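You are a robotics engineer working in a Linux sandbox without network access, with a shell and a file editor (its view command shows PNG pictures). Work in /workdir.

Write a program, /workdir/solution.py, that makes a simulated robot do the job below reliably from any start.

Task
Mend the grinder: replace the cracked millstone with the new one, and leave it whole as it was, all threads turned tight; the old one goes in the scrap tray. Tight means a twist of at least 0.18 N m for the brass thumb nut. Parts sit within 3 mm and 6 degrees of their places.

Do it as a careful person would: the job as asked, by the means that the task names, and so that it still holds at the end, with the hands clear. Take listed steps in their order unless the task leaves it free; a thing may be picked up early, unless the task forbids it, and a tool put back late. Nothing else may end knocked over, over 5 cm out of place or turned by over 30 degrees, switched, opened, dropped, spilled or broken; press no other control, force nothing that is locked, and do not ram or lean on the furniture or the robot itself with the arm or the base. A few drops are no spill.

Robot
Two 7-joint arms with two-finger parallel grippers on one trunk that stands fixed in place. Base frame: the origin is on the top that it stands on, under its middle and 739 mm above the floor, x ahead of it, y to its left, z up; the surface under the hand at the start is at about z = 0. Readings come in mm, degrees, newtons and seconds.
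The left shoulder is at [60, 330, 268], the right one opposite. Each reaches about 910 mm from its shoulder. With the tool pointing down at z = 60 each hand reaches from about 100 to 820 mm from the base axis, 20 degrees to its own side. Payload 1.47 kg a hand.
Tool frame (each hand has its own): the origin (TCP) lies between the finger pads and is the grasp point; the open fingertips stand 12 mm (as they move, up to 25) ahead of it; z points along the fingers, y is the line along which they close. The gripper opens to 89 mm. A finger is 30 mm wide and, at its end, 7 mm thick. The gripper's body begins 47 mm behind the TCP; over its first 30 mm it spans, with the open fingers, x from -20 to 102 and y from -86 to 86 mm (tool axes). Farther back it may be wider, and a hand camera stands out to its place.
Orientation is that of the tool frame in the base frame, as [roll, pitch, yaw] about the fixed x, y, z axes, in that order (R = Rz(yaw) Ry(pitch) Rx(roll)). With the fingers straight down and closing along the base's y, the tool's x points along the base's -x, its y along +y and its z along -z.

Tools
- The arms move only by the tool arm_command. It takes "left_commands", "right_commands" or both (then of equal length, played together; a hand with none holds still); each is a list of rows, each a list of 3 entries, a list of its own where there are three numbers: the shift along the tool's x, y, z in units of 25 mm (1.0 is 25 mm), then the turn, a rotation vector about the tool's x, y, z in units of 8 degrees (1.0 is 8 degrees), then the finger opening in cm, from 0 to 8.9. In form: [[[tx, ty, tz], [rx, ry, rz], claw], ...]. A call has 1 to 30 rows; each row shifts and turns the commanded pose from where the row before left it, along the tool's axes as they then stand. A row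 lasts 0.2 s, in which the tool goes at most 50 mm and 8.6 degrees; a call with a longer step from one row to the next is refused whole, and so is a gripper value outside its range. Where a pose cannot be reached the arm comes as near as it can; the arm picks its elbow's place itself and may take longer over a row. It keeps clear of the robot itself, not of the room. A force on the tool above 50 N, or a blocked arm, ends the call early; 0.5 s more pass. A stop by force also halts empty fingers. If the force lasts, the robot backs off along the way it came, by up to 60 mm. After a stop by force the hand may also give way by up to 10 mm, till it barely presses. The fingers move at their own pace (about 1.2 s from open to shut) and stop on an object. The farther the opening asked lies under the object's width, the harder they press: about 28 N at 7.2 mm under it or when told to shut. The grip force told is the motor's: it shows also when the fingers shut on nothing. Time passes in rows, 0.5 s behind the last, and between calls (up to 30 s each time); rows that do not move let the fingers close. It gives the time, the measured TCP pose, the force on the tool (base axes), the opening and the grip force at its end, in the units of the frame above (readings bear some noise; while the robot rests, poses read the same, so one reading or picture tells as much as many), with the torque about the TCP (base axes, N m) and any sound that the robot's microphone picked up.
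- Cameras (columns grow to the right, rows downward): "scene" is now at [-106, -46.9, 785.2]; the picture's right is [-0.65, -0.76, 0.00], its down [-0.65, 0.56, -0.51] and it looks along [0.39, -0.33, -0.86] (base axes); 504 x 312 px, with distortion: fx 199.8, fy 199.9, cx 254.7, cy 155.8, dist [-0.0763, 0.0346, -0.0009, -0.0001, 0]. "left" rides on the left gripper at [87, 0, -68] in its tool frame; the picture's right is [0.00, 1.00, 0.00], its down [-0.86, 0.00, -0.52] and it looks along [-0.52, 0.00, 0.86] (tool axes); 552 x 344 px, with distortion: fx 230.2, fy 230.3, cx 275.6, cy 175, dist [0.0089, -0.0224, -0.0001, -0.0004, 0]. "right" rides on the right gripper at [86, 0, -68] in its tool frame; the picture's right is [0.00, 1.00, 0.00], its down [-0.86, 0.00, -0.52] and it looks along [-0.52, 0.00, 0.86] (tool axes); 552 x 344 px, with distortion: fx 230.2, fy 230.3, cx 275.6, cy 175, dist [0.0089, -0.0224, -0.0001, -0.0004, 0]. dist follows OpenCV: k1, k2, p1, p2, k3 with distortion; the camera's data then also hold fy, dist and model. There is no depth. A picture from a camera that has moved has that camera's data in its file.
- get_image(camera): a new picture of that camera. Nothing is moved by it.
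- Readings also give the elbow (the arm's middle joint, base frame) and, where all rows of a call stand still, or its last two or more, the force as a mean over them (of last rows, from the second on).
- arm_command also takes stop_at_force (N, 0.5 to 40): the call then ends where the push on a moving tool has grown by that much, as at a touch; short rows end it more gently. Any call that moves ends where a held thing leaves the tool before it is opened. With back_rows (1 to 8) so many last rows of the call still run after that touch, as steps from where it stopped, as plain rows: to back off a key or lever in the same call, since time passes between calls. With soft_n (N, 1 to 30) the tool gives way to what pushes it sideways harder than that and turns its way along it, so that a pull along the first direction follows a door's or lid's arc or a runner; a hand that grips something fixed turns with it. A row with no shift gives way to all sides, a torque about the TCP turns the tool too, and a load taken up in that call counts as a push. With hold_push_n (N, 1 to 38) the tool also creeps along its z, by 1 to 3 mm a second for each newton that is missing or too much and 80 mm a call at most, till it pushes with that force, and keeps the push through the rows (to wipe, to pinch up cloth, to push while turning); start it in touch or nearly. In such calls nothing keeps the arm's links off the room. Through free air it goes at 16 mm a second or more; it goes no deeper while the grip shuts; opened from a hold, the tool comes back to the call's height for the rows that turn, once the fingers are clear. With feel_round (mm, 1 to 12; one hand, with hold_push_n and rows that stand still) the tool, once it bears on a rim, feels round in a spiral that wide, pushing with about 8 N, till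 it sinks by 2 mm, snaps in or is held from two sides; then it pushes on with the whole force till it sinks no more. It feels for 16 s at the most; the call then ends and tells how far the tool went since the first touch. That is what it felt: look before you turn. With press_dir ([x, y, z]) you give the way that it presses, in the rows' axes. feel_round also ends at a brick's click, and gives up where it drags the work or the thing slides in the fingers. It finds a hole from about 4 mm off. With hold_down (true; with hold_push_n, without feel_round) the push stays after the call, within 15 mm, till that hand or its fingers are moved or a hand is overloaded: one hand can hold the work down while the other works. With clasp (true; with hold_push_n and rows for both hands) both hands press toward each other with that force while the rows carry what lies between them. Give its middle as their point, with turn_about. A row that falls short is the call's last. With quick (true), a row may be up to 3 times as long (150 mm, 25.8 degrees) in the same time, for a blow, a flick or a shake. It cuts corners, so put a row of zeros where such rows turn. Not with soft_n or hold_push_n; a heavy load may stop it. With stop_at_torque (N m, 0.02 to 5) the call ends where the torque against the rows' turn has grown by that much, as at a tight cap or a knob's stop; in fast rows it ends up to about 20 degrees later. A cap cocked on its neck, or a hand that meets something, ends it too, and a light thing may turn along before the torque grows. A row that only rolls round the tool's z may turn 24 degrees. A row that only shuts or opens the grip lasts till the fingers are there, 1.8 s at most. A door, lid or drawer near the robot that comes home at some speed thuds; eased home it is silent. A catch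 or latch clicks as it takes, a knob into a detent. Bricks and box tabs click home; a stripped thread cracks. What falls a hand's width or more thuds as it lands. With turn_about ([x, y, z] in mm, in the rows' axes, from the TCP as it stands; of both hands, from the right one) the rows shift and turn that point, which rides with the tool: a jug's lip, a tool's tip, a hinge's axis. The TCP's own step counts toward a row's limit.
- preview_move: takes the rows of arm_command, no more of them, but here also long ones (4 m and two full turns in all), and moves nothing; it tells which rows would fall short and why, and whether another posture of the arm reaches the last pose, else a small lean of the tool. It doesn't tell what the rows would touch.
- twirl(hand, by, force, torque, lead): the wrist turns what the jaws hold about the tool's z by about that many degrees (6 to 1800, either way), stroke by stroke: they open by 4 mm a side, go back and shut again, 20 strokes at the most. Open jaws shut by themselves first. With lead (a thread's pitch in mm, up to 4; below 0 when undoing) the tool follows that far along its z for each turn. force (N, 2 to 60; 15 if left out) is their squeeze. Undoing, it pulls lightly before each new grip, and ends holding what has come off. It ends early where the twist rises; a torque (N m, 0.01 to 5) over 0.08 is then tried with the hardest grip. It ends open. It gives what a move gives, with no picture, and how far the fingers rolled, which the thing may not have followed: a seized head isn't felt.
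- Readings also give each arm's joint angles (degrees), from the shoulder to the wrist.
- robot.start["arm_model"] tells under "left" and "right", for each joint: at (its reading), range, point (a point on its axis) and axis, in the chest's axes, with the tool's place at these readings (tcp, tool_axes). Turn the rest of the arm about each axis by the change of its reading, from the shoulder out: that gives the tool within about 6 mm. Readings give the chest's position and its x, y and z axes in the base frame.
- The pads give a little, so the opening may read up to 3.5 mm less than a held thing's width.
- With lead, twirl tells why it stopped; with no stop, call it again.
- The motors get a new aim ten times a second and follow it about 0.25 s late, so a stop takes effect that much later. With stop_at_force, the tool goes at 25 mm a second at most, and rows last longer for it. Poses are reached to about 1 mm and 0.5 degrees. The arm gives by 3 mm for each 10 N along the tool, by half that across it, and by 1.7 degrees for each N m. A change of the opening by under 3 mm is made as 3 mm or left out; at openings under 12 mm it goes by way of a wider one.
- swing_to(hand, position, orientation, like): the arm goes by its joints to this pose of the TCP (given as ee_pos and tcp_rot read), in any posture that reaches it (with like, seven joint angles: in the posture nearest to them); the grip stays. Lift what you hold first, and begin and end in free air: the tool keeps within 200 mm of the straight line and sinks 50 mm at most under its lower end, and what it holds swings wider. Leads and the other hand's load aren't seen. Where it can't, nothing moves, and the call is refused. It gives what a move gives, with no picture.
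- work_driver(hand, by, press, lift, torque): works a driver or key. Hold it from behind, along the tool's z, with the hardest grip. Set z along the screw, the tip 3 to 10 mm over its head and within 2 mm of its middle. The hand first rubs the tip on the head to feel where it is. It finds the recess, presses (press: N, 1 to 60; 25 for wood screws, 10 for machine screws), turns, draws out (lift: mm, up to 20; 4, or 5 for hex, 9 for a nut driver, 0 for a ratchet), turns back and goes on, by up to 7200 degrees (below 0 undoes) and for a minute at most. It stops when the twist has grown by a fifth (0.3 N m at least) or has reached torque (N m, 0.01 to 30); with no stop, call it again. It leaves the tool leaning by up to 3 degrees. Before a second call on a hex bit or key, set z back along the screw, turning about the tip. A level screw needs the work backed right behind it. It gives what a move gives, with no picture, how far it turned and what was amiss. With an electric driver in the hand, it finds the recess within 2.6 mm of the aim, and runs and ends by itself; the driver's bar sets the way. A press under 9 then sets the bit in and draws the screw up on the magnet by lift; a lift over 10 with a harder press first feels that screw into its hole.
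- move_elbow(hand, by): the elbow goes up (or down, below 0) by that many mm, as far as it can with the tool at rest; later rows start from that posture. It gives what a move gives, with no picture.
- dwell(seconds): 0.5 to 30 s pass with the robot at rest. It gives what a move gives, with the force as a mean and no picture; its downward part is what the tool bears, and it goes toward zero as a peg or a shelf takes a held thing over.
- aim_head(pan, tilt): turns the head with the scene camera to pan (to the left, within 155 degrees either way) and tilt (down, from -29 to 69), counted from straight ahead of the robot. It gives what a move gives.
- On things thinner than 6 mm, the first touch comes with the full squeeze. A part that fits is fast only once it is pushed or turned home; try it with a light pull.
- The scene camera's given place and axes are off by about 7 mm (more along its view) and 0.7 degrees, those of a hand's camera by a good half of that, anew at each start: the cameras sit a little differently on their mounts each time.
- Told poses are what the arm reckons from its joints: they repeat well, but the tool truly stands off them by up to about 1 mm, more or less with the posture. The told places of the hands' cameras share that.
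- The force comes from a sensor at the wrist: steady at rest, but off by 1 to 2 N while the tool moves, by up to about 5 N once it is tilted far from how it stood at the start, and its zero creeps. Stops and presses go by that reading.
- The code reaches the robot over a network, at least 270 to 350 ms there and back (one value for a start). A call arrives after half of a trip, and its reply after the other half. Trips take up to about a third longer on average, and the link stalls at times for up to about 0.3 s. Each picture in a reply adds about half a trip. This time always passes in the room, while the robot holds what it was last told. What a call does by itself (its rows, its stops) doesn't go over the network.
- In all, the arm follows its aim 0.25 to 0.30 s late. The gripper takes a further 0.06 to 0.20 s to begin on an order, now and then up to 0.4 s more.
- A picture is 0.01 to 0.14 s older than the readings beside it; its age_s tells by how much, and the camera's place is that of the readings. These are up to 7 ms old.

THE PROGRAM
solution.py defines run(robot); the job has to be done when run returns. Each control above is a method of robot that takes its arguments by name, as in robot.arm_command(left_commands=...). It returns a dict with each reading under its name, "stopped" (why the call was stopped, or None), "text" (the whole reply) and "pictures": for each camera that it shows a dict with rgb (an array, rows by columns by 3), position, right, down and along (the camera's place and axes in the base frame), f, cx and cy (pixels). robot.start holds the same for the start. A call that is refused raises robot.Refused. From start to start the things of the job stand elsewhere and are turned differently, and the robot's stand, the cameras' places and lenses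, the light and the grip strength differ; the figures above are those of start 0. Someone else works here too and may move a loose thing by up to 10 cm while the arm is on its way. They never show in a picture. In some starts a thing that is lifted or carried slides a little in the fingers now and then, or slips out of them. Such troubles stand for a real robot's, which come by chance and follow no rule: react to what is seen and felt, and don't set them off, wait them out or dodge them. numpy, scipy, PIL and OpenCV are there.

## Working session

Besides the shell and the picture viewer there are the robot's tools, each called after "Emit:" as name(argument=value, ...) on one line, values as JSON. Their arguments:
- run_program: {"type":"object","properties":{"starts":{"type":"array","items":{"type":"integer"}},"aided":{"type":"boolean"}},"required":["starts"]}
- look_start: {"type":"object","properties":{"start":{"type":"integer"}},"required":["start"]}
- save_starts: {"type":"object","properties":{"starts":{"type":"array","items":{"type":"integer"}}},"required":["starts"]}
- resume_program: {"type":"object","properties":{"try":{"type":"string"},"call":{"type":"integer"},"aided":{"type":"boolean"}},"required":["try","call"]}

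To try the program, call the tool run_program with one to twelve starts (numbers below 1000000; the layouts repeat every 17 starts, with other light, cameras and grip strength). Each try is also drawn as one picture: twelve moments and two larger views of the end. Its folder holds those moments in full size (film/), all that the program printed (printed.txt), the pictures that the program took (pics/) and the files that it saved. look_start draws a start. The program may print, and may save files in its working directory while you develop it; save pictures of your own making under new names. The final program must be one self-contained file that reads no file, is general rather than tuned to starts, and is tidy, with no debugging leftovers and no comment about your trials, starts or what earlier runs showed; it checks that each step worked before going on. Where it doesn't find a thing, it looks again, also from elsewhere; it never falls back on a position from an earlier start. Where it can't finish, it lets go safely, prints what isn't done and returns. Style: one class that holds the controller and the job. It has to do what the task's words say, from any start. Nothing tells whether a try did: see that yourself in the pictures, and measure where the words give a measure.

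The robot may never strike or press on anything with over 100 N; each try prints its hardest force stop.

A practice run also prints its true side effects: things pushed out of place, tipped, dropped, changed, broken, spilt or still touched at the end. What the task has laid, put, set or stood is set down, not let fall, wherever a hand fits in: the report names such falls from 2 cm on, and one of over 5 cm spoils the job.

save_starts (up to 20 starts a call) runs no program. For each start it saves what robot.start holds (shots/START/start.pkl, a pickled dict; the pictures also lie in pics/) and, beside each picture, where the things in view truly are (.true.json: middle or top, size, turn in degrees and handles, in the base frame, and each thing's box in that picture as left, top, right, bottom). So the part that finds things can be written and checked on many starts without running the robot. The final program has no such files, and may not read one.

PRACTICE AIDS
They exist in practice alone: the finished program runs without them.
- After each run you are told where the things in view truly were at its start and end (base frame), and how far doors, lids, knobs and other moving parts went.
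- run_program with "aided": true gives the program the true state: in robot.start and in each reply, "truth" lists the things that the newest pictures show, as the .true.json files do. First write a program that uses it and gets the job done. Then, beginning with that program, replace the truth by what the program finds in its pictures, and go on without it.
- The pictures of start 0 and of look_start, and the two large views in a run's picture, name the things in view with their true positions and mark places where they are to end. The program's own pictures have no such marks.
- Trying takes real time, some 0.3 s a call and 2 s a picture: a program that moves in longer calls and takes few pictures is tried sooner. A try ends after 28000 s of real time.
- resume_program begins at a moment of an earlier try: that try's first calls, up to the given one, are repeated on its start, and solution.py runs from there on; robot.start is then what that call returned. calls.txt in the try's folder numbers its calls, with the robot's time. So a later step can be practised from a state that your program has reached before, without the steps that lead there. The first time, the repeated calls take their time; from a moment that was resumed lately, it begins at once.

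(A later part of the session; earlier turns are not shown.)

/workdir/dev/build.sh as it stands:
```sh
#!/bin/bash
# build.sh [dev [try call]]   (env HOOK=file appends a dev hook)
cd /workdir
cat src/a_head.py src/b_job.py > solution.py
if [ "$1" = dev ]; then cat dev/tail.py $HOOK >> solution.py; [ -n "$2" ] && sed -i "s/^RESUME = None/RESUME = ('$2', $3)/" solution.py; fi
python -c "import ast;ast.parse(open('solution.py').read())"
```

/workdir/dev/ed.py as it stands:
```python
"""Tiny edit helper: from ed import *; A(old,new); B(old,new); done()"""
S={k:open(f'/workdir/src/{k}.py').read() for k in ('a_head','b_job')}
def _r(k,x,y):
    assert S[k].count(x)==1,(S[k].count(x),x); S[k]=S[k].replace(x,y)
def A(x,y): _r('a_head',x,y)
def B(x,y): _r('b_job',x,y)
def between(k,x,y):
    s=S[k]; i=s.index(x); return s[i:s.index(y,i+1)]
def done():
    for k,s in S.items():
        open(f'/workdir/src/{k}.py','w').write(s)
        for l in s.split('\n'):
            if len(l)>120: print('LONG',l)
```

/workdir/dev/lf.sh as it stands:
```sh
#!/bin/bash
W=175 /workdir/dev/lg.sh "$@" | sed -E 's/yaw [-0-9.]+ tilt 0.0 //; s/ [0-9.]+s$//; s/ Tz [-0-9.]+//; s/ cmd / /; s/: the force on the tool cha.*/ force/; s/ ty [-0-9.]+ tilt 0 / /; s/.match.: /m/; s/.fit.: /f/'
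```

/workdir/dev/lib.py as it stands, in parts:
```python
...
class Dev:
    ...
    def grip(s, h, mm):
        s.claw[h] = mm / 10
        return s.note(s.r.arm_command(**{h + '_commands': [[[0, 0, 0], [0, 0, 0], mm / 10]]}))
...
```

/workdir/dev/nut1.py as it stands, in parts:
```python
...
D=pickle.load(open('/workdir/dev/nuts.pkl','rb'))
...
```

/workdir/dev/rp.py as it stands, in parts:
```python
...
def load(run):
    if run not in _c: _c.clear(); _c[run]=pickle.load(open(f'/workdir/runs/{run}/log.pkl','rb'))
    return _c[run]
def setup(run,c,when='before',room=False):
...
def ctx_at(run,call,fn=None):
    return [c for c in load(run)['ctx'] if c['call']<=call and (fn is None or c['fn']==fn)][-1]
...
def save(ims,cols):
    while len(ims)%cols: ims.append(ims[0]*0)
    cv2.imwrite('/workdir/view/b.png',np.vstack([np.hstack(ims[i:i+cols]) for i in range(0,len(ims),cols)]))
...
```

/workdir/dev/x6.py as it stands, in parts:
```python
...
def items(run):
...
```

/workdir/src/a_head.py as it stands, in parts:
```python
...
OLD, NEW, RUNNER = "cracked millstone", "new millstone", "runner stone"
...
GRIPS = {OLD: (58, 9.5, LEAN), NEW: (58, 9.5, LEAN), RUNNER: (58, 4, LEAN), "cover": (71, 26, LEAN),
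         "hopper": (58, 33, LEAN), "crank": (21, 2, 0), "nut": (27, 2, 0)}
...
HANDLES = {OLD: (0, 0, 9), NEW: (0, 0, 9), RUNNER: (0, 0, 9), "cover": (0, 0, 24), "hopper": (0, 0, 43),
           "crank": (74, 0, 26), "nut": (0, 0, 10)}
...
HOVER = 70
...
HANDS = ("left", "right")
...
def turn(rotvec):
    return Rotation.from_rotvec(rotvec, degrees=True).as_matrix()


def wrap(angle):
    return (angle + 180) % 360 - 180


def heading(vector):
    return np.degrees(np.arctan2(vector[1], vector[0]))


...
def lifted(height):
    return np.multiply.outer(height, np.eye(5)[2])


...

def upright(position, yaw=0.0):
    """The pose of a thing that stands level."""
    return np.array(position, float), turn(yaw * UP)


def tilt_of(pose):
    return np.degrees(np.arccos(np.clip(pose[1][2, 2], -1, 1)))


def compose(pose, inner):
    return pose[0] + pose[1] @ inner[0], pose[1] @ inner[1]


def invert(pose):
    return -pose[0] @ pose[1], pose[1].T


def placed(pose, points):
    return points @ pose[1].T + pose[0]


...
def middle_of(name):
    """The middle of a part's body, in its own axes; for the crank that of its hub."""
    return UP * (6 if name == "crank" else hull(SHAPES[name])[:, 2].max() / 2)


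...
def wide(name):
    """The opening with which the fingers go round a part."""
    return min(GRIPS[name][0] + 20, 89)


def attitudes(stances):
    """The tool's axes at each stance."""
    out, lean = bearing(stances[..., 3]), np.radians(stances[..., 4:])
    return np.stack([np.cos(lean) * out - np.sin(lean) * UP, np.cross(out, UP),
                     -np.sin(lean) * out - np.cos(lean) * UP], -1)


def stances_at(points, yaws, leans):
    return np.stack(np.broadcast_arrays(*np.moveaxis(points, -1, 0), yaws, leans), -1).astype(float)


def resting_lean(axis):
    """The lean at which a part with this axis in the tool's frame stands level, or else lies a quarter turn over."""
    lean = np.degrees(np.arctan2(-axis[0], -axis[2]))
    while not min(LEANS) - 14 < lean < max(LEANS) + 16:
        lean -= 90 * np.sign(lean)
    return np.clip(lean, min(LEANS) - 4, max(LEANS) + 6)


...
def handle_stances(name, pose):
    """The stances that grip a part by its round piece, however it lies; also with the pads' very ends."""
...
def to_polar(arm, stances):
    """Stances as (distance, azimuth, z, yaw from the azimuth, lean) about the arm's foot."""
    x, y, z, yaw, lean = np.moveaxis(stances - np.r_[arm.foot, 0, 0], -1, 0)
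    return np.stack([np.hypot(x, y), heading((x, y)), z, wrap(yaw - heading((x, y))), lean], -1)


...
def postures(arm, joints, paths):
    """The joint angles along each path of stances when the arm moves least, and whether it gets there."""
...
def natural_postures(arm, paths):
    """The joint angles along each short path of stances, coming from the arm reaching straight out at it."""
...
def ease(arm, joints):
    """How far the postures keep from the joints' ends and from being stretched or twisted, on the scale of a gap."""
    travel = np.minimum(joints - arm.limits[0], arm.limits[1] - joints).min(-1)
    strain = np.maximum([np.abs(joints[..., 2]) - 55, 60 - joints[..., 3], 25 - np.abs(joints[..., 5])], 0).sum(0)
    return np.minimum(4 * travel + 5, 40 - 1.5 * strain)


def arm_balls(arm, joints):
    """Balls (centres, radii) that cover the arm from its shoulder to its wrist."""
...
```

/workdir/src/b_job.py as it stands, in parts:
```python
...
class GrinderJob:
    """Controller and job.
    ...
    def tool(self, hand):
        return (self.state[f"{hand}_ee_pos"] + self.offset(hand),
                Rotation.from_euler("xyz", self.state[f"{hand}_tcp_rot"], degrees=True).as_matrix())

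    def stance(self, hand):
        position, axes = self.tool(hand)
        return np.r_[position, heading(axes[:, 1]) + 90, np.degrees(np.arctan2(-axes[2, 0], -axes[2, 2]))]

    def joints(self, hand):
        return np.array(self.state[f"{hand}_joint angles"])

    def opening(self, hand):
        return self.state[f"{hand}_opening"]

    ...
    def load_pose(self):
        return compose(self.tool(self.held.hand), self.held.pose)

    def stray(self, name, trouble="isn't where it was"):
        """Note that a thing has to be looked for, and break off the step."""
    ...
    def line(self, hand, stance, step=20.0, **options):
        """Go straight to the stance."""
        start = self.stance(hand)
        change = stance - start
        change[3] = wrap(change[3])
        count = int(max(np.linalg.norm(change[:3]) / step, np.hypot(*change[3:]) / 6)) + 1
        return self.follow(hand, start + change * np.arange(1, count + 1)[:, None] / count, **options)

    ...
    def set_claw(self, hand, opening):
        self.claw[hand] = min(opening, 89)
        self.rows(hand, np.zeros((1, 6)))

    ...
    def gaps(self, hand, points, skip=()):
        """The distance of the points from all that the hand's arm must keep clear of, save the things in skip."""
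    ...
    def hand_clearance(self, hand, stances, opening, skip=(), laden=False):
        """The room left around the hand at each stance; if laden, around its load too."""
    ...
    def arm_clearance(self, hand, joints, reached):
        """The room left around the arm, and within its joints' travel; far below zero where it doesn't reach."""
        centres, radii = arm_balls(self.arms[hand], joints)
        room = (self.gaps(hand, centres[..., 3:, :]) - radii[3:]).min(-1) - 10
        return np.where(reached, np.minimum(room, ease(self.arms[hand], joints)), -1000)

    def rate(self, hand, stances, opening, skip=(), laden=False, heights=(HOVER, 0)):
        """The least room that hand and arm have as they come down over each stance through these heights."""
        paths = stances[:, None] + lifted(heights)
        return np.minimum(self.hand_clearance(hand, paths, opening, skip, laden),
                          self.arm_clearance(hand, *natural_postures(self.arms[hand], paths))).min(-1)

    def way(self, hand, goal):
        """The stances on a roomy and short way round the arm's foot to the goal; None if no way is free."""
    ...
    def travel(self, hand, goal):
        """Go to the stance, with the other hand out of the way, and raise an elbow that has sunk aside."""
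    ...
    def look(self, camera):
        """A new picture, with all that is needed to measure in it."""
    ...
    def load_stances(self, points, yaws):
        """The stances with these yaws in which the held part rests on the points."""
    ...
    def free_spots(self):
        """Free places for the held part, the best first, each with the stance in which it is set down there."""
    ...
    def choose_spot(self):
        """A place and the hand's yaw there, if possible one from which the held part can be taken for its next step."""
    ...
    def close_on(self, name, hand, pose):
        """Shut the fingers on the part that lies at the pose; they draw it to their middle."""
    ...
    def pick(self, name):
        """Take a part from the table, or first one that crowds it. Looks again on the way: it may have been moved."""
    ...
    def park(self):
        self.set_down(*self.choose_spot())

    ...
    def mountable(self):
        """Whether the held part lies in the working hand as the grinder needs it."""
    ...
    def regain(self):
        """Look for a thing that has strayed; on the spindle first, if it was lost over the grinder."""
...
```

```bash
cd /workdir && dev/build.sh && export OMP_NUM_THREADS=1 OPENBLAS_NUM_THREADS=1 && cat > dev/z30.py <<'E'
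exec(open('/workdir/dev/rp.py').read().split("if __name__")[0])
ims=[]
for run in sys.argv[1:]:
    c=[c for c in load(run)['ctx'] if c['what']=='nut' and 'result' in c][-1]; j,v,r=setup(run,c,'after',room=True)
    pose=j.places['nut']; print(run,pose[0],'axis',round(heading(pose[1][:,2])),'tilt',round(tilt_of(pose)),'base',j.places['base'][0],'worker',j.worker)
    st=handle_stances('nut',pose)
    for hand in HANDS:
        paths=st[:,None]+lifted((HOVER,0)); a=j.hand_clearance(hand,paths,wide('nut'),['nut']).min(-1); b=j.arm_clearance(hand,*natural_postures(j.arms[hand],paths)).min(-1)
        off=np.abs(to_polar(j.arms[hand],st)[:,3])
        print(' ',hand,' '.join(f'{wrap(s[3]):.0f}/{s[4]:.0f}:{x:.0f},{max(y,-99):.0f}'+'!'*int(o>=172) for s,x,y,o in list(zip(st,a,b,off))[::2]))
    ims.append(v.rgb[...,::-1].astype(np.uint8))
save(ims,2)
E
python dev/z30.py 047_start601 047_start606 047_start607 047_start609; dev/lf.sh 047_start604 190 210 | grep -v "n=1 " | cut -c1-200
```

```text
047_start601 [242.3 -44.2  13.6] axis 158 tilt 90 base [ 255.1 -128.6    0.8] worker right
  left 158/0:-7,2 158/19:-6,24 158/-19:-21,-15 158/28:-6,31 158/38:-6,35 158/-38:-26,-6 158/-52:-26,-99 -22/0:-7,2 -22/19:-21,-15 -22/-19:-8,-99 -22/28:-26,-13 -22/38:-26,-6 -22/-38:-6,-99 -22/-52:-11,-57
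  right 158/0:-7,2 158/19:-6,34 158/-19:-21,-15 158/28:-6,40 158/38:-6,27 158/-38:-26,-6 158/-52:-26,-67 -22/0:-7,2 -22/19:-21,-15 -22/-19:-8,-99 -22/28:-26,-13 -22/38:-26,-7 -22/-38:-6,-99 -22/-52:-11,-53
047_start606 [290.8 137.9  13.6] axis -83 tilt 90 base [205.  122.7   0.3] worker left
  left -83/0:-19,-2 -83/19:-15,14 -83/-19:-18,-99 -83/28:-11,12 -83/38:-6,14 -83/-38:-11,-99 -83/-52:-6,-99 97/0:-19,-2 97/19:-18,4 97/-19:-15,14 97/28:-17,-99 97/38:-11,-99 97/-38:-6,-99 97/-52:-6,-99
  right -83/0:-19,-8 -83/19:-15,-25 -83/-19:-18,8 -83/28:-11,-30 -83/38:-6,-11 -83/-38:-11,27 -83/-52:-6,8 97/0:-19,-10 97/19:-18,8 97/-19:-15,-28 97/28:-17,20 97/38:-11,32 97/-38:-6,-11 97/-52:-6,23
047_start607 [237.5 175.4  13.6] axis 72 tilt 90 base [157.4 168.9   0.3] worker left
  left 72/0:-15,-4 72/19:-6,-99 72/-19:-26,-14 72/28:-6,-99 72/38:-6,17 72/-38:-26,-99 72/-52:-26,-54 -108/0:-15,-4 -108/19:-26,-14 -108/-19:-6,-99 -108/28:-26,-9 -108/38:-26,-29 -108/-38:-6,-99 -108/-52:-6,-99
  right 72/0:-15,-4 72/19:-6,27 72/-19:-26,-14 72/28:-6,40 72/38:-6,2 72/-38:-26,-17 72/-52:-26,-15 -108/0:-15,-99! -108/19:-26,-99! -108/-19:-6,-99! -108/28:-26,-13! -108/38:-26,-50! -108/-38:-6,-99! -108/-52:-6,-99!
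047_start609 [387.4  67.9  13.6] axis -132 tilt 90 base [ 201.3 -123.4    0.2] worker right
  left -132/0:-33,-24 -132/19:-23,-7 -132/-19:-33,-28 -132/28:-21,8 -132/38:-17,17 -132/-38:-33,-14 -132/-52:-23,11 48/0:-33,-24 48/19:-33,-28 48/-19:-23,-7 48/28:-33,-29 48/38:-33,-14 48/-38:-17,17 48/-52:-15,18
  right -132/0:-33,-99! -132/19:-23,-99! -132/-19:-33,-99! -132/28:-21,3! -132/38:-17,6! -132/-38:-33,-99! -132/-52:-23,-99! 48/0:-33,-24 48/19:-33,-28 48/-19:-23,-7 48/28:-33,-29 48/38:-33,-19 48/-38:-17,-21 48/-52:-15,-65
#190 417s r n=8 [190.5 100.5 84.1] [73. 43.9 0.4] F [0.8 0.7 -1.9] op 25.9 
DROP [185.4 82.4 64. ]
> regain 
 > seek nut 
 #192 422s r n=13 [182.8 61.7 269.5] [80.3 -19. -0.4] F [0.3 0.2 0.2] op 88.6 
 = find nut at [207. 29. 0.] ERR [0.3 -2. 0. ] ty -15.0 tilt 180 {'s': 0.92}
> pick nut 
 > choose_grip nut 
 = grip right [207. 29. 26.8 70. 0. ] 25 20
 > choose_grip nut 
 = grip right [207. 29. 26.8 70. 0. ] 25 20
 #194 425s r n=7 [206.9 29.9 96.8] [70. 0.1 0.2] F [0.4 0.3 -0.1] op 47.5 
 = locate nut at [206. 29. 16.] yaw 180.0 tilt 180.0 ERR [0.3 -0.9 0. ] ty -15.0 tilt 180 {'s': 0.85, 'f': 0.81}
> pick nut 
 > choose_grip nut 
 = grip right [206.3 32.4 31.3 84. 38. ] 40 21
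 > choose_grip nut 
 = grip right [206.3 32.4 31.3 84. 38. ] 40 21
 #196 429s r n=9 [206. 32.6 101.9] [84. 38. -0.2] F [0.7 0.5 -1.1] op 47.2 
 = locate nut at [205.9 29.6 16. ] yaw 180.0 tilt 180.0 ERR [0.7 -0.8 0. ] ty -15.0 tilt 180 {'s': 0.78, 'f': 0.74}
 #198 434s r n=16 saf=4.0 [206.5 33.3 31.2] [84. 38.2 0.2] F [0.7 0.6 -0.9] op 47.2 
 = locate nut at [205.6 30.4 16. ] yaw 180.0 tilt 180.0 ERR [1.4 -0.4 0. ] ty -15.0 tilt 180 {'s': 0.58, 'f': 0.6}
 #201 440s r n=14 saf=12 [206.6 32.8 101.2] [84. 38. -0.2] F [0.8 0.5 -1.6] op 27.7 
> park nut
 > set_down 71.00415819814441 nut
 #202 448s r n=17 [353.3 116.4 96.7] [71.8 -45.6 0.3] F [0.2 -0.3 0. ] op 27.7 STOP row 17 : the arm was blocked (forearm
 !! set_down LookupError("the right hand didn't get where it should: row 17 : the arm was blocked (forearm on something outside); the commanded pose is now the measured one") 
> back_off nut
> park nut
 > set_down 148.1550736651118 nut
 #203 459s r n=24 [202. 91.7 84.8] [148.4 -52. 0.1] F [0.1 -0.2 -0.3] op 27.7 
 = locate_load nut at [190. 99.1 81.2] yaw -121.4 tilt 90.0 ERR [-1.4 0. 1.2] ty 59.0 tilt 90 {'s': 0.77, 'f': 0.56} off [6.5 -0.1 13.4] lean -51.7
 #205 462s r n=2 saf=8 [202.4 92.9 57.5] [147.9 -51.4 0.1] F [0.1 -0.2 -0.4] op 27.7 
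 #206 465s r n=29 saf=2 [202.5 92.3 27.4] [148.4 -51.9 -0. ] F [-0.3 -0.3 0.4] op 27.7 STOP row 14  force
 #208 470s r n=14 saf=12 [202.6 92. 96.9] [148.3 -51.9 0.1] F [0. -0.4 0. ] op 40.3 
 = locate nut at [188.6 99.4 13.6] yaw 143.4 tilt 90.0 ERR [0.8 0.3 0.6] ty 58.0 tilt 90 {'s': 0.75, 'f': 0.44}
> pick nut 
 > choose_grip nut 
 = grip right [180.6 105.4 31.4 143.4 28. ] 19 17
 > choose_grip nut 
 = grip right [180.6 105.4 31.4 143.4 28. ] 19 17
 #210 475s r n=15 [180.9 106.3 101.7] [143.5 28.1 -0.1] F [0.5 0.4 -0.3] op 46.4 
```

View /workdir/view/b.png

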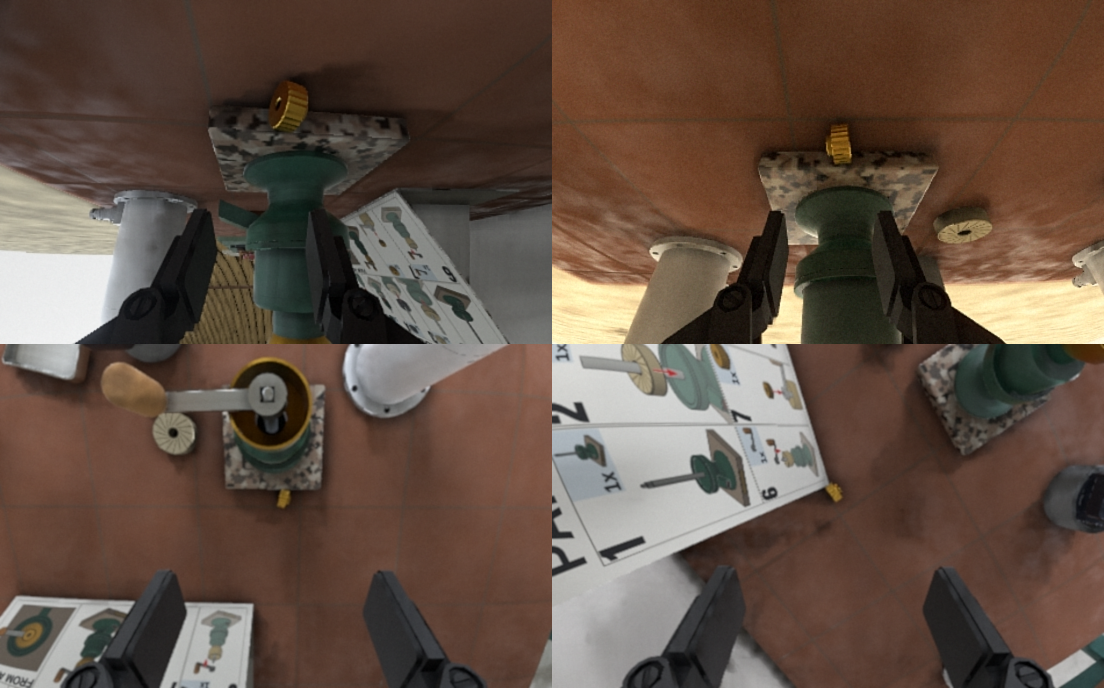

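```bash
cd /workdir && export OMP_NUM_THREADS=1 OPENBLAS_NUM_THREADS=1 && cat > dev/z31.py <<'E'
exec(open('/workdir/dev/rp.py').read().split("if __name__")[0])
run,n=sys.argv[1],int(sys.argv[2]); c=ctx_at(run,n); j,v,r=setup(run,c,'after',room=True); L=load(run)['log']
print(L[n][2]['text'][:700]); hand='left' if 'left_commands' in L[n][1] else 'right'; arm=j.arms[hand]
print({k:(v['centre'],v['size'],v['yaw']) for k,v in c['truth'].items() if 'leaf' in k or 'crank' in k})
j.places.pop('nut',None); print('stack',j.stack,j.places['base'][0],heading(j.places['base'][1][:,0]))
for m in (n-1,n):
    q=np.array(L[m][2][hand+'_joint angles']); C,R=arm_balls(arm,q); print(m,q,'elbow',L[m][2][hand+'_elbow'])
print(np.c_[C,R,j.gaps(hand,C)-R,j.gaps(hand,C,['base'])-R])
j.state.update({k:x for k,x in L[n-1][2].items() if k!='pictures'}); rows=L[n][1][hand+'_commands']; pose=j.tool(hand); S=[]
for t,w,_ in rows:
    pose=compose(pose,(25*np.array(t),turn(8*np.array(w)))); a=pose[1]; S.append(np.r_[pose[0],heading(a[:,1])+90,np.degrees(np.arctan2(-a[2,0],-a[2,2]))])
J,ok=postures(arm,j.joints(hand),np.array([S])); print('planned',J[0,-1],j.arm_clearance(hand,J,ok)[0])
E
python dev/z31.py 047_start604 202
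```

```text
time_s: 448.4
left_ee_pos: [358.9, 315.0, 598.8]
left_tcp_rot: [179.8, -30.9, -2.5]
left_ft_force: [0.2, 0.2, -0.5]
left_ft_torque: [-0.04, -0.03, -0.04]
left_opening: 88.9
left_grasp_force: 0.0
left_joint angles: [29.0, -40.7, -9.1, 97.7, -14.8, 92.4, 13.3]
left_elbow: [-69.0, 410.7, 524.0]
right_ee_pos: [353.3, 116.4, 96.7]
right_tcp_rot: [179.5, -45.6, 72.2]
right_ft_force: [0.2, -0.3, 0.0]
right_ft_torque: [-0.04, 0.07, 0.02]
right_opening: 27.7
right_grasp_force: 27.8
right_joint angles: [-8.8, 43.5, 73.2, 141.9, 40.7, -31.6, -75.4]
right_elbow: [278.0, -312.9, 470.0]
right joints allow a turn about the tool's z of: [310.0, -250.0]
the right forearm leant on something, up to 31 N
chest 
{'grinder crank': ([229.0, -152.0, 216.0], [94.0, 22.0, 40.0], -45.0), 'grinder leaflet': ([580.0, -207.0, 133.0], [420.0, 193.0, 265.0], -32.0)}
stack ['base', 'cracked millstone', 'runner stone', 'cover', 'hopper', 'crank'] [ 202.9 -123.2    0.4] -44.83299725980699
201 [ 60.7  25.6  13.1 106.4 -11.3  86.7  -5. ] elbow [134.1, -174.1, 510.1]
202 [ -8.8  43.5  73.2 141.9  40.7 -31.6 -75.4] elbow [278.0, -312.9, 470.0]
[[  53.7 -369.4  268.    68.   255.7  255.7]
 [  66.  -290.4  268.    68.   184.   184. ]
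 [ 114.3 -325.6  318.5   68.   235.   235. ]
 [ 168.8 -321.3  369.    68.   260.   260. ]
 [ 223.2 -317.   419.6   68.   253.8  253.8]
 [ 277.7 -312.7  470.1   68.   242.1  242.1]
 [ 331.8 -262.   492.7   55.   224.2  224.2]
 [ 304.7 -206.6  433.3   55.   171.9  171.9]
 [ 277.5 -151.2  373.9   55.   126.   126. ]
 [ 250.4  -95.9  314.5   55.    46.6  121.1]
 [ 223.2  -40.5  255.2   55.    25.1  125.5]
 [ 319.2   15.   201.3   50.    72.3   72.3]]
planned [-12.8  58.6  74.2 142.9  30.5 -41.6 -79.7] [   40.     40.     40.     40.     40.     40.     40.     40.     40.     36.2    24.4    12.9     3.5 -1000.     14.3    10.4    -5.1]
```

```bash
cd /workdir && export OMP_NUM_THREADS=1 OPENBLAS_NUM_THREADS=1 && cat > dev/z32.py <<'E'
exec(open('/workdir/dev/rp.py').read().split("if __name__")[0])
import glob
for d in sorted(sum([glob.glob('/workdir/runs/'+a+'*') for a in sys.argv[1:]],[])):
    run=d.split('/')[-1]; D=load(run); j,v,r=setup(run,D['ctx'][-1],'after',room=True); out=[]; n=0
    for c in D['ctx']:
        if c['fn'] in('calibrate',) or len(c['before']['rests'])<2 or 'base' not in c['before']['places']: continue
        s=copy.deepcopy(c['before']); j.state.update(s.pop('state')); vars(j).update(s); h=j.busy; st=j.stance(h)
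        if st[2]<60: continue
        n+=1; a=j.arm_clearance(h,j.joints(h)[None,None],np.array([[True]]))[0,0]; b=j.arm_clearance(h,*natural_postures(j.arms[h],st[None,None]))[0,0]
        if a<min(b-8,4): out.append(f"#{c['call']}:{a:.0f}/{b:.0f}(e{ease(j.arms[h],j.joints(h)):.0f},l{st[4]:.0f})")
    print(run[-7:],n,*dict.fromkeys(out),flush=True)
E
timeout 570 python dev/z32.py 047 039 038
```

```text
tart306 74
tart307 75
tart308 77
tart309 75
tart310 75
tart311 83
tart315 76
tart318 89
tart319 76
tart320 87
tart321 73
tart322 75
tart327 77
tart329 73
tart330 75
tart331 79
tart333 77
tart334 74
tart335 73
tart346 84
tart347 73
tart348 73
tart350 79
tart351 73
tart600 39
tart601 56
tart602 25
tart603 24
tart604 37
tart605 28
tart606 43
tart607 51
tart608 36
tart609 71
tart610 33
rt65432 36 #197:0/39(e0,l-52) #202:-5/36(e-5,l-53)
```

```bash
cd /workdir && export OMP_NUM_THREADS=1 OPENBLAS_NUM_THREADS=1 && mkdir -p bak/v3e && cp src/*.py bak/v3e/ && PYTHONPATH=dev python - <<'E'
from ed import *
A('''OVER_SPINDLE = 233
''','''# Standing on its rim, a flat part can be gripped by its faces too.
FLAT = (OLD, NEW, RUNNER, "nut")
OVER_SPINDLE = 233
''')
A('''    yaws = heading(pose[1][:, 2]) + np.array([0, 180]) if 8 < tilt_of(pose) < 172 else np.arange(0, 360, 6)
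''','''    sides = np.arange(0, 360, 90 if name in FLAT and 82 < tilt_of(pose) < 98 else 180)
    yaws = heading(pose[1][:, 2]) + sides if 8 < tilt_of(pose) < 172 else np.arange(0, 360, 6)
''')
A('''def rights(stance, pose):''','''def by_faces(axes):
    """Whether a part with these axes in the tool's frame has its faces toward the pads."""
    return abs(axes[1, 2]) > 0.9


def rights(stance, pose):''')
B('''self.opening(held.hand) < GRIPS[held.name][0] - 7):''','''self.opening(held.hand) < held.width - 7):''')
B(between('b_job','    def close_on(','    def let_go'),'''    def close_on(self, name, hand, pose):
        """Shut the fingers on the part that lies at the pose; they draw it to their middle."""
        self.set_claw(hand, 0)
        if name != "crank" and tilt_of(pose) < 1:
            pose = upright(pose[0], self.stance(hand)[3])
        origin, axes = compose(invert(self.tool(hand)), pose)
        width = 2 * middle_of(name)[2] if by_faces(axes) else GRIPS[name][0]
        if abs(self.opening(hand) - width) > 5:
            self.set_claw(hand, wide(name))
            self.stray(name, "wasn't between the fingers")
        origin[1] -= min(placed((origin, axes), np.array([HANDLES[name], middle_of(name)]))[:, 1], key=abs)
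        self.held = SimpleNamespace(name=name, hand=hand, width=width, pose=(origin, axes), seen=True)

''')
B('''        stances = stances_at(points, yaws, resting_lean(axes[:, 2]))
''','''        lean = self.stance(self.held.hand)[4] if by_faces(axes) else resting_lean(axes[:, 2])
        stances = stances_at(points, yaws, lean)
''')
B('''    def way(self, hand, goal):
        """The stances on a roomy and short way round the arm's foot to the goal; None if no way is free."""''','''    def way(self, hand, goal, spare=-8):
        """The stances on a roomy, short way round the arm's foot that ends with so much room to spare, or None."""''')
B("(room[:, -1] < -8)] = np.inf","(room[:, -1] < spare)] = np.inf")
B('''        for spot, stance in chain(islice(handy, 5), islice(self.free_spots(), 0, 200, 40)):
            if self.way(self.held.hand, stance + lifted(HOVER)) is not None:
                return spot, stance[3]
''','''        for choices, spare in ((islice(handy, 8), 8), (islice(self.free_spots(), 0, 200, 40), -8)):
            for spot, stance in choices:
                if self.way(self.held.hand, stance + lifted(HOVER), spare) is not None:
                    return spot, stance[3]
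''')
A("from itertools import chain, islice","from itertools import islice")
B('''        """Lay the old stone in the tray; where the grip on it can't get in there, stand it aside for another."""''','''        """Lay the old stone in the tray; where the grip on it can't lay it flat there, stand it aside for another."""''')
B('''        if grip.room < 6 or grip.merit < -5:
            self.park()''','''        if grip.room < 6 or grip.merit < -5 or attitudes(grip.stance)[2] @ self.held.pose[1][:, 2] < 0.98:
            self.park()''')
done()
E
grep -n "chain" src/*.py; cat >> dev/z30.py <<'E'
E
sed -i "s/^    ims.append(v.rgb/    g=j.choose_grip('nut'); print('  ->',g.hand,g.stance,round(g.room),round(g.merit))\n    ims.append(v.rgb/; s/for s,x,y,o in list(zip(st,a,b,off))\[::2\]/for s,x,y,o in zip(st,a,b,off) if min(x,y)>-12/" dev/z30.py; python dev/z30.py 047_start601 047_start606 047_start607 047_start609
```

```text
047_start601 [242.3 -44.2  13.6] axis 158 tilt 90 base [ 255.1 -128.6    0.8] worker right
  left 158/0:-7,2 158/0:-6,9 158/19:-6,24 158/19:-6,25 158/28:-6,31 158/28:-6,32 158/38:-6,35 158/38:-6,25 -22/0:-7,2 68/0:-6,2 68/0:3,11 68/19:-5,27 68/19:-2,28 68/28:-6,34 68/28:-2,35 68/38:-5,40 68/38:2,40
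  right 158/0:-7,2 158/0:-6,9 158/19:-6,34 158/19:-6,40 158/28:-6,40 158/28:-6,40 158/38:-6,27 158/38:-6,15 -22/0:-7,2 -22/-19:-7,40 68/0:-6,2 68/0:3,11 68/19:-5,40 68/19:-2,40 68/28:-6,40 68/28:-2,40 68/38:-5,40 68/38:2,40
  -> right [237.2 -30.2  30.8 428.1  19. ] -2 -6
047_start606 [290.8 137.9  13.6] axis -83 tilt 90 base [205.  122.7   0.3] worker left
  left -83/19:-9,19 -83/28:-11,12 -83/28:-6,11 -83/38:-6,14 -83/38:-6,18 7/0:-2,-2 7/0:9,9 7/19:-5,40 7/19:4,40 7/28:-2,40 7/28:3,40 7/38:0,40 7/38:6,40 97/-19:-9,20
  right -83/38:-6,-11 -83/38:-6,-3 -83/-38:-11,27 -83/-38:-6,30 -83/-52:-6,8 7/0:-2,-9 7/0:9,-1 7/19:-5,40 7/19:4,40 7/28:-2,40 7/28:3,40 7/38:0,40 7/38:6,40 97/28:-11,27 97/38:-11,32 97/38:-6,40 97/-38:-6,-11 97/-38:-6,-3 97/-52:-6,23 97/-52:-6,18 -173/-38:0,40 -173/-38:6,40 -173/-52:4,40 -173/-52:12,40
  -> left [303.  129.4  30.8   7.   19. ] 4 0
047_start607 [237.5 175.4  13.6] axis 72 tilt 90 base [157.4 168.9   0.3] worker left
  left 72/0:-8,2 72/38:-6,17 72/38:-6,20 -18/0:-6,-4 -18/0:-0,6 -18/19:-6,40 -18/19:-5,40 -18/28:-6,40 -18/28:-2,40 -18/38:-5,40 -18/38:1,40
  right 72/0:-8,2 72/19:-6,27 72/19:-6,36 72/28:-6,40 72/28:-6,40 72/38:-6,2 162/-38:-5,40 162/-38:1,40 162/-52:-3,24 162/-52:6,17 -18/0:-6,-4 -18/0:-0,4 -18/19:-6,40 -18/19:-5,40 -18/28:-6,40 -18/28:-2,40 -18/38:-5,40 -18/38:1,40
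  -> left [251.1 181.5  27.3 342.    0. ] 0 -4
047_start609 [387.4  67.9  13.6] axis -132 tilt 90 base [ 201.3 -123.4    0.2] worker right
  left -42/-38:-11,38 -42/-38:-1,35 -42/-52:-1,28 -42/-52:3,21 48/-52:-11,9
  right -42/-38:-11,40 -42/-38:-1,40 -42/-52:-1,40 -42/-52:3,40 138/19:-1,23 138/19:-1,29 138/28:-1,39 138/28:-1,40 138/38:-1,40 138/38:-1,40
  -> right [378.1  62.8  31.3 138.   38. ] -1 -4
```

```bash
cd /workdir && cat > dev/hnut.py <<'E'
def HOOK(job, P):
    """Practice only: drop the freed nut (or the new stone) again and again; the job must get it upright in hand."""
    rng = np.random.default_rng(int(abs(P.start['right_ee_pos'][0] * 10)) + 5)
    NUTS = [pickle.load(open(f'/workdir/runs/047_start{n}/log.pkl', 'rb'))['log'][0][2] for n in (601, 604, 606, 607, 609, 65432)]
    name = 'nut' if any(np.allclose(P.start['pictures']['scene']['position'], s['pictures']['scene']['position']) for s in NUTS) else NEW
    del NUTS
    S = SimpleNamespace(n=0, steps=0, out=[name]); adv0 = GrinderJob.advance; und0 = GrinderJob.leave; print0 = print
    globals()['print'] = lambda *a, **k: None if str(a[:1]).startswith(("('Trying", '("Trying')) else print0(*a, **k)
    def advance(self):
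        if (name == 'nut' and 'nut' in self.stack) or not self.inspected: return adv0(self)
        S.steps += 1; self.scrapped = S.n  # a new stage for each drop
        if self.strayed: return self.regain()
        if not self.held: return self.pick(name)
        if not self.mountable(): return self.park()
        hand = self.held.hand; spot, yaw = self.choose_spot(); st = self.load_stances(spot, yaw) + lifted(HOVER)
        self.travel(hand, st); self.look(hand)
        if S.n: S.out[-1] += f'/{S.steps}st'
        if S.n == (4 if name == 'nut' else 6): self.tight = True; return
        S.n += 1; S.steps = 0
        for _ in range(20):
            aim = st + ([0, 0, rng.uniform(-25, 40), 0, rng.choice([-55, -50, -45, 40, 44])] if name == 'nut' else [0, 0, rng.uniform(-25, 20), 0, rng.uniform(-56, -25)])
            if self.rate(hand, aim[None], wide(name), heights=(0,))[0] > 15: break
        else: aim = st
        self.line(hand, aim); origin, axes = self.load_pose(); self.held = None; self.set_claw(hand, wide(name))
        self.places[name] = upright(origin * [1, 1, 0]); S.out.append(f'd{S.n}'); P.w('DROP', origin)
        self.strayed.add(name); self.unsure.add(name); self.regain()
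        S.out[-1] += f":t{tilt_of(self.places[name]):.0f}"
    def leave(self): print(*S.out); und0(self)
    GrinderJob.advance = advance; GrinderJob.leave = leave
E
python - <<'E'
import pickle,re
P=[[float(x) for x in pickle.load(open(f'/workdir/runs/047_start{n}/log.pkl','rb'))['log'][0][2]['pictures']['scene']['position']] for n in (601,604,606,607,609,65432)]
s=open('/workdir/dev/hnut.py').read()
s=re.sub(r"    NUTS = .*\n",f"    NUTS = {P}\n",s).replace("s['pictures']['scene']['position']) for s","s) for s").replace("    del NUTS\n","")
open('/workdir/dev/hnut.py','w').write(s)
E
HOOK=dev/hnut.py dev/build.sh dev && awk 'length>120' src/*.py | wc -l
```

```text
0
```

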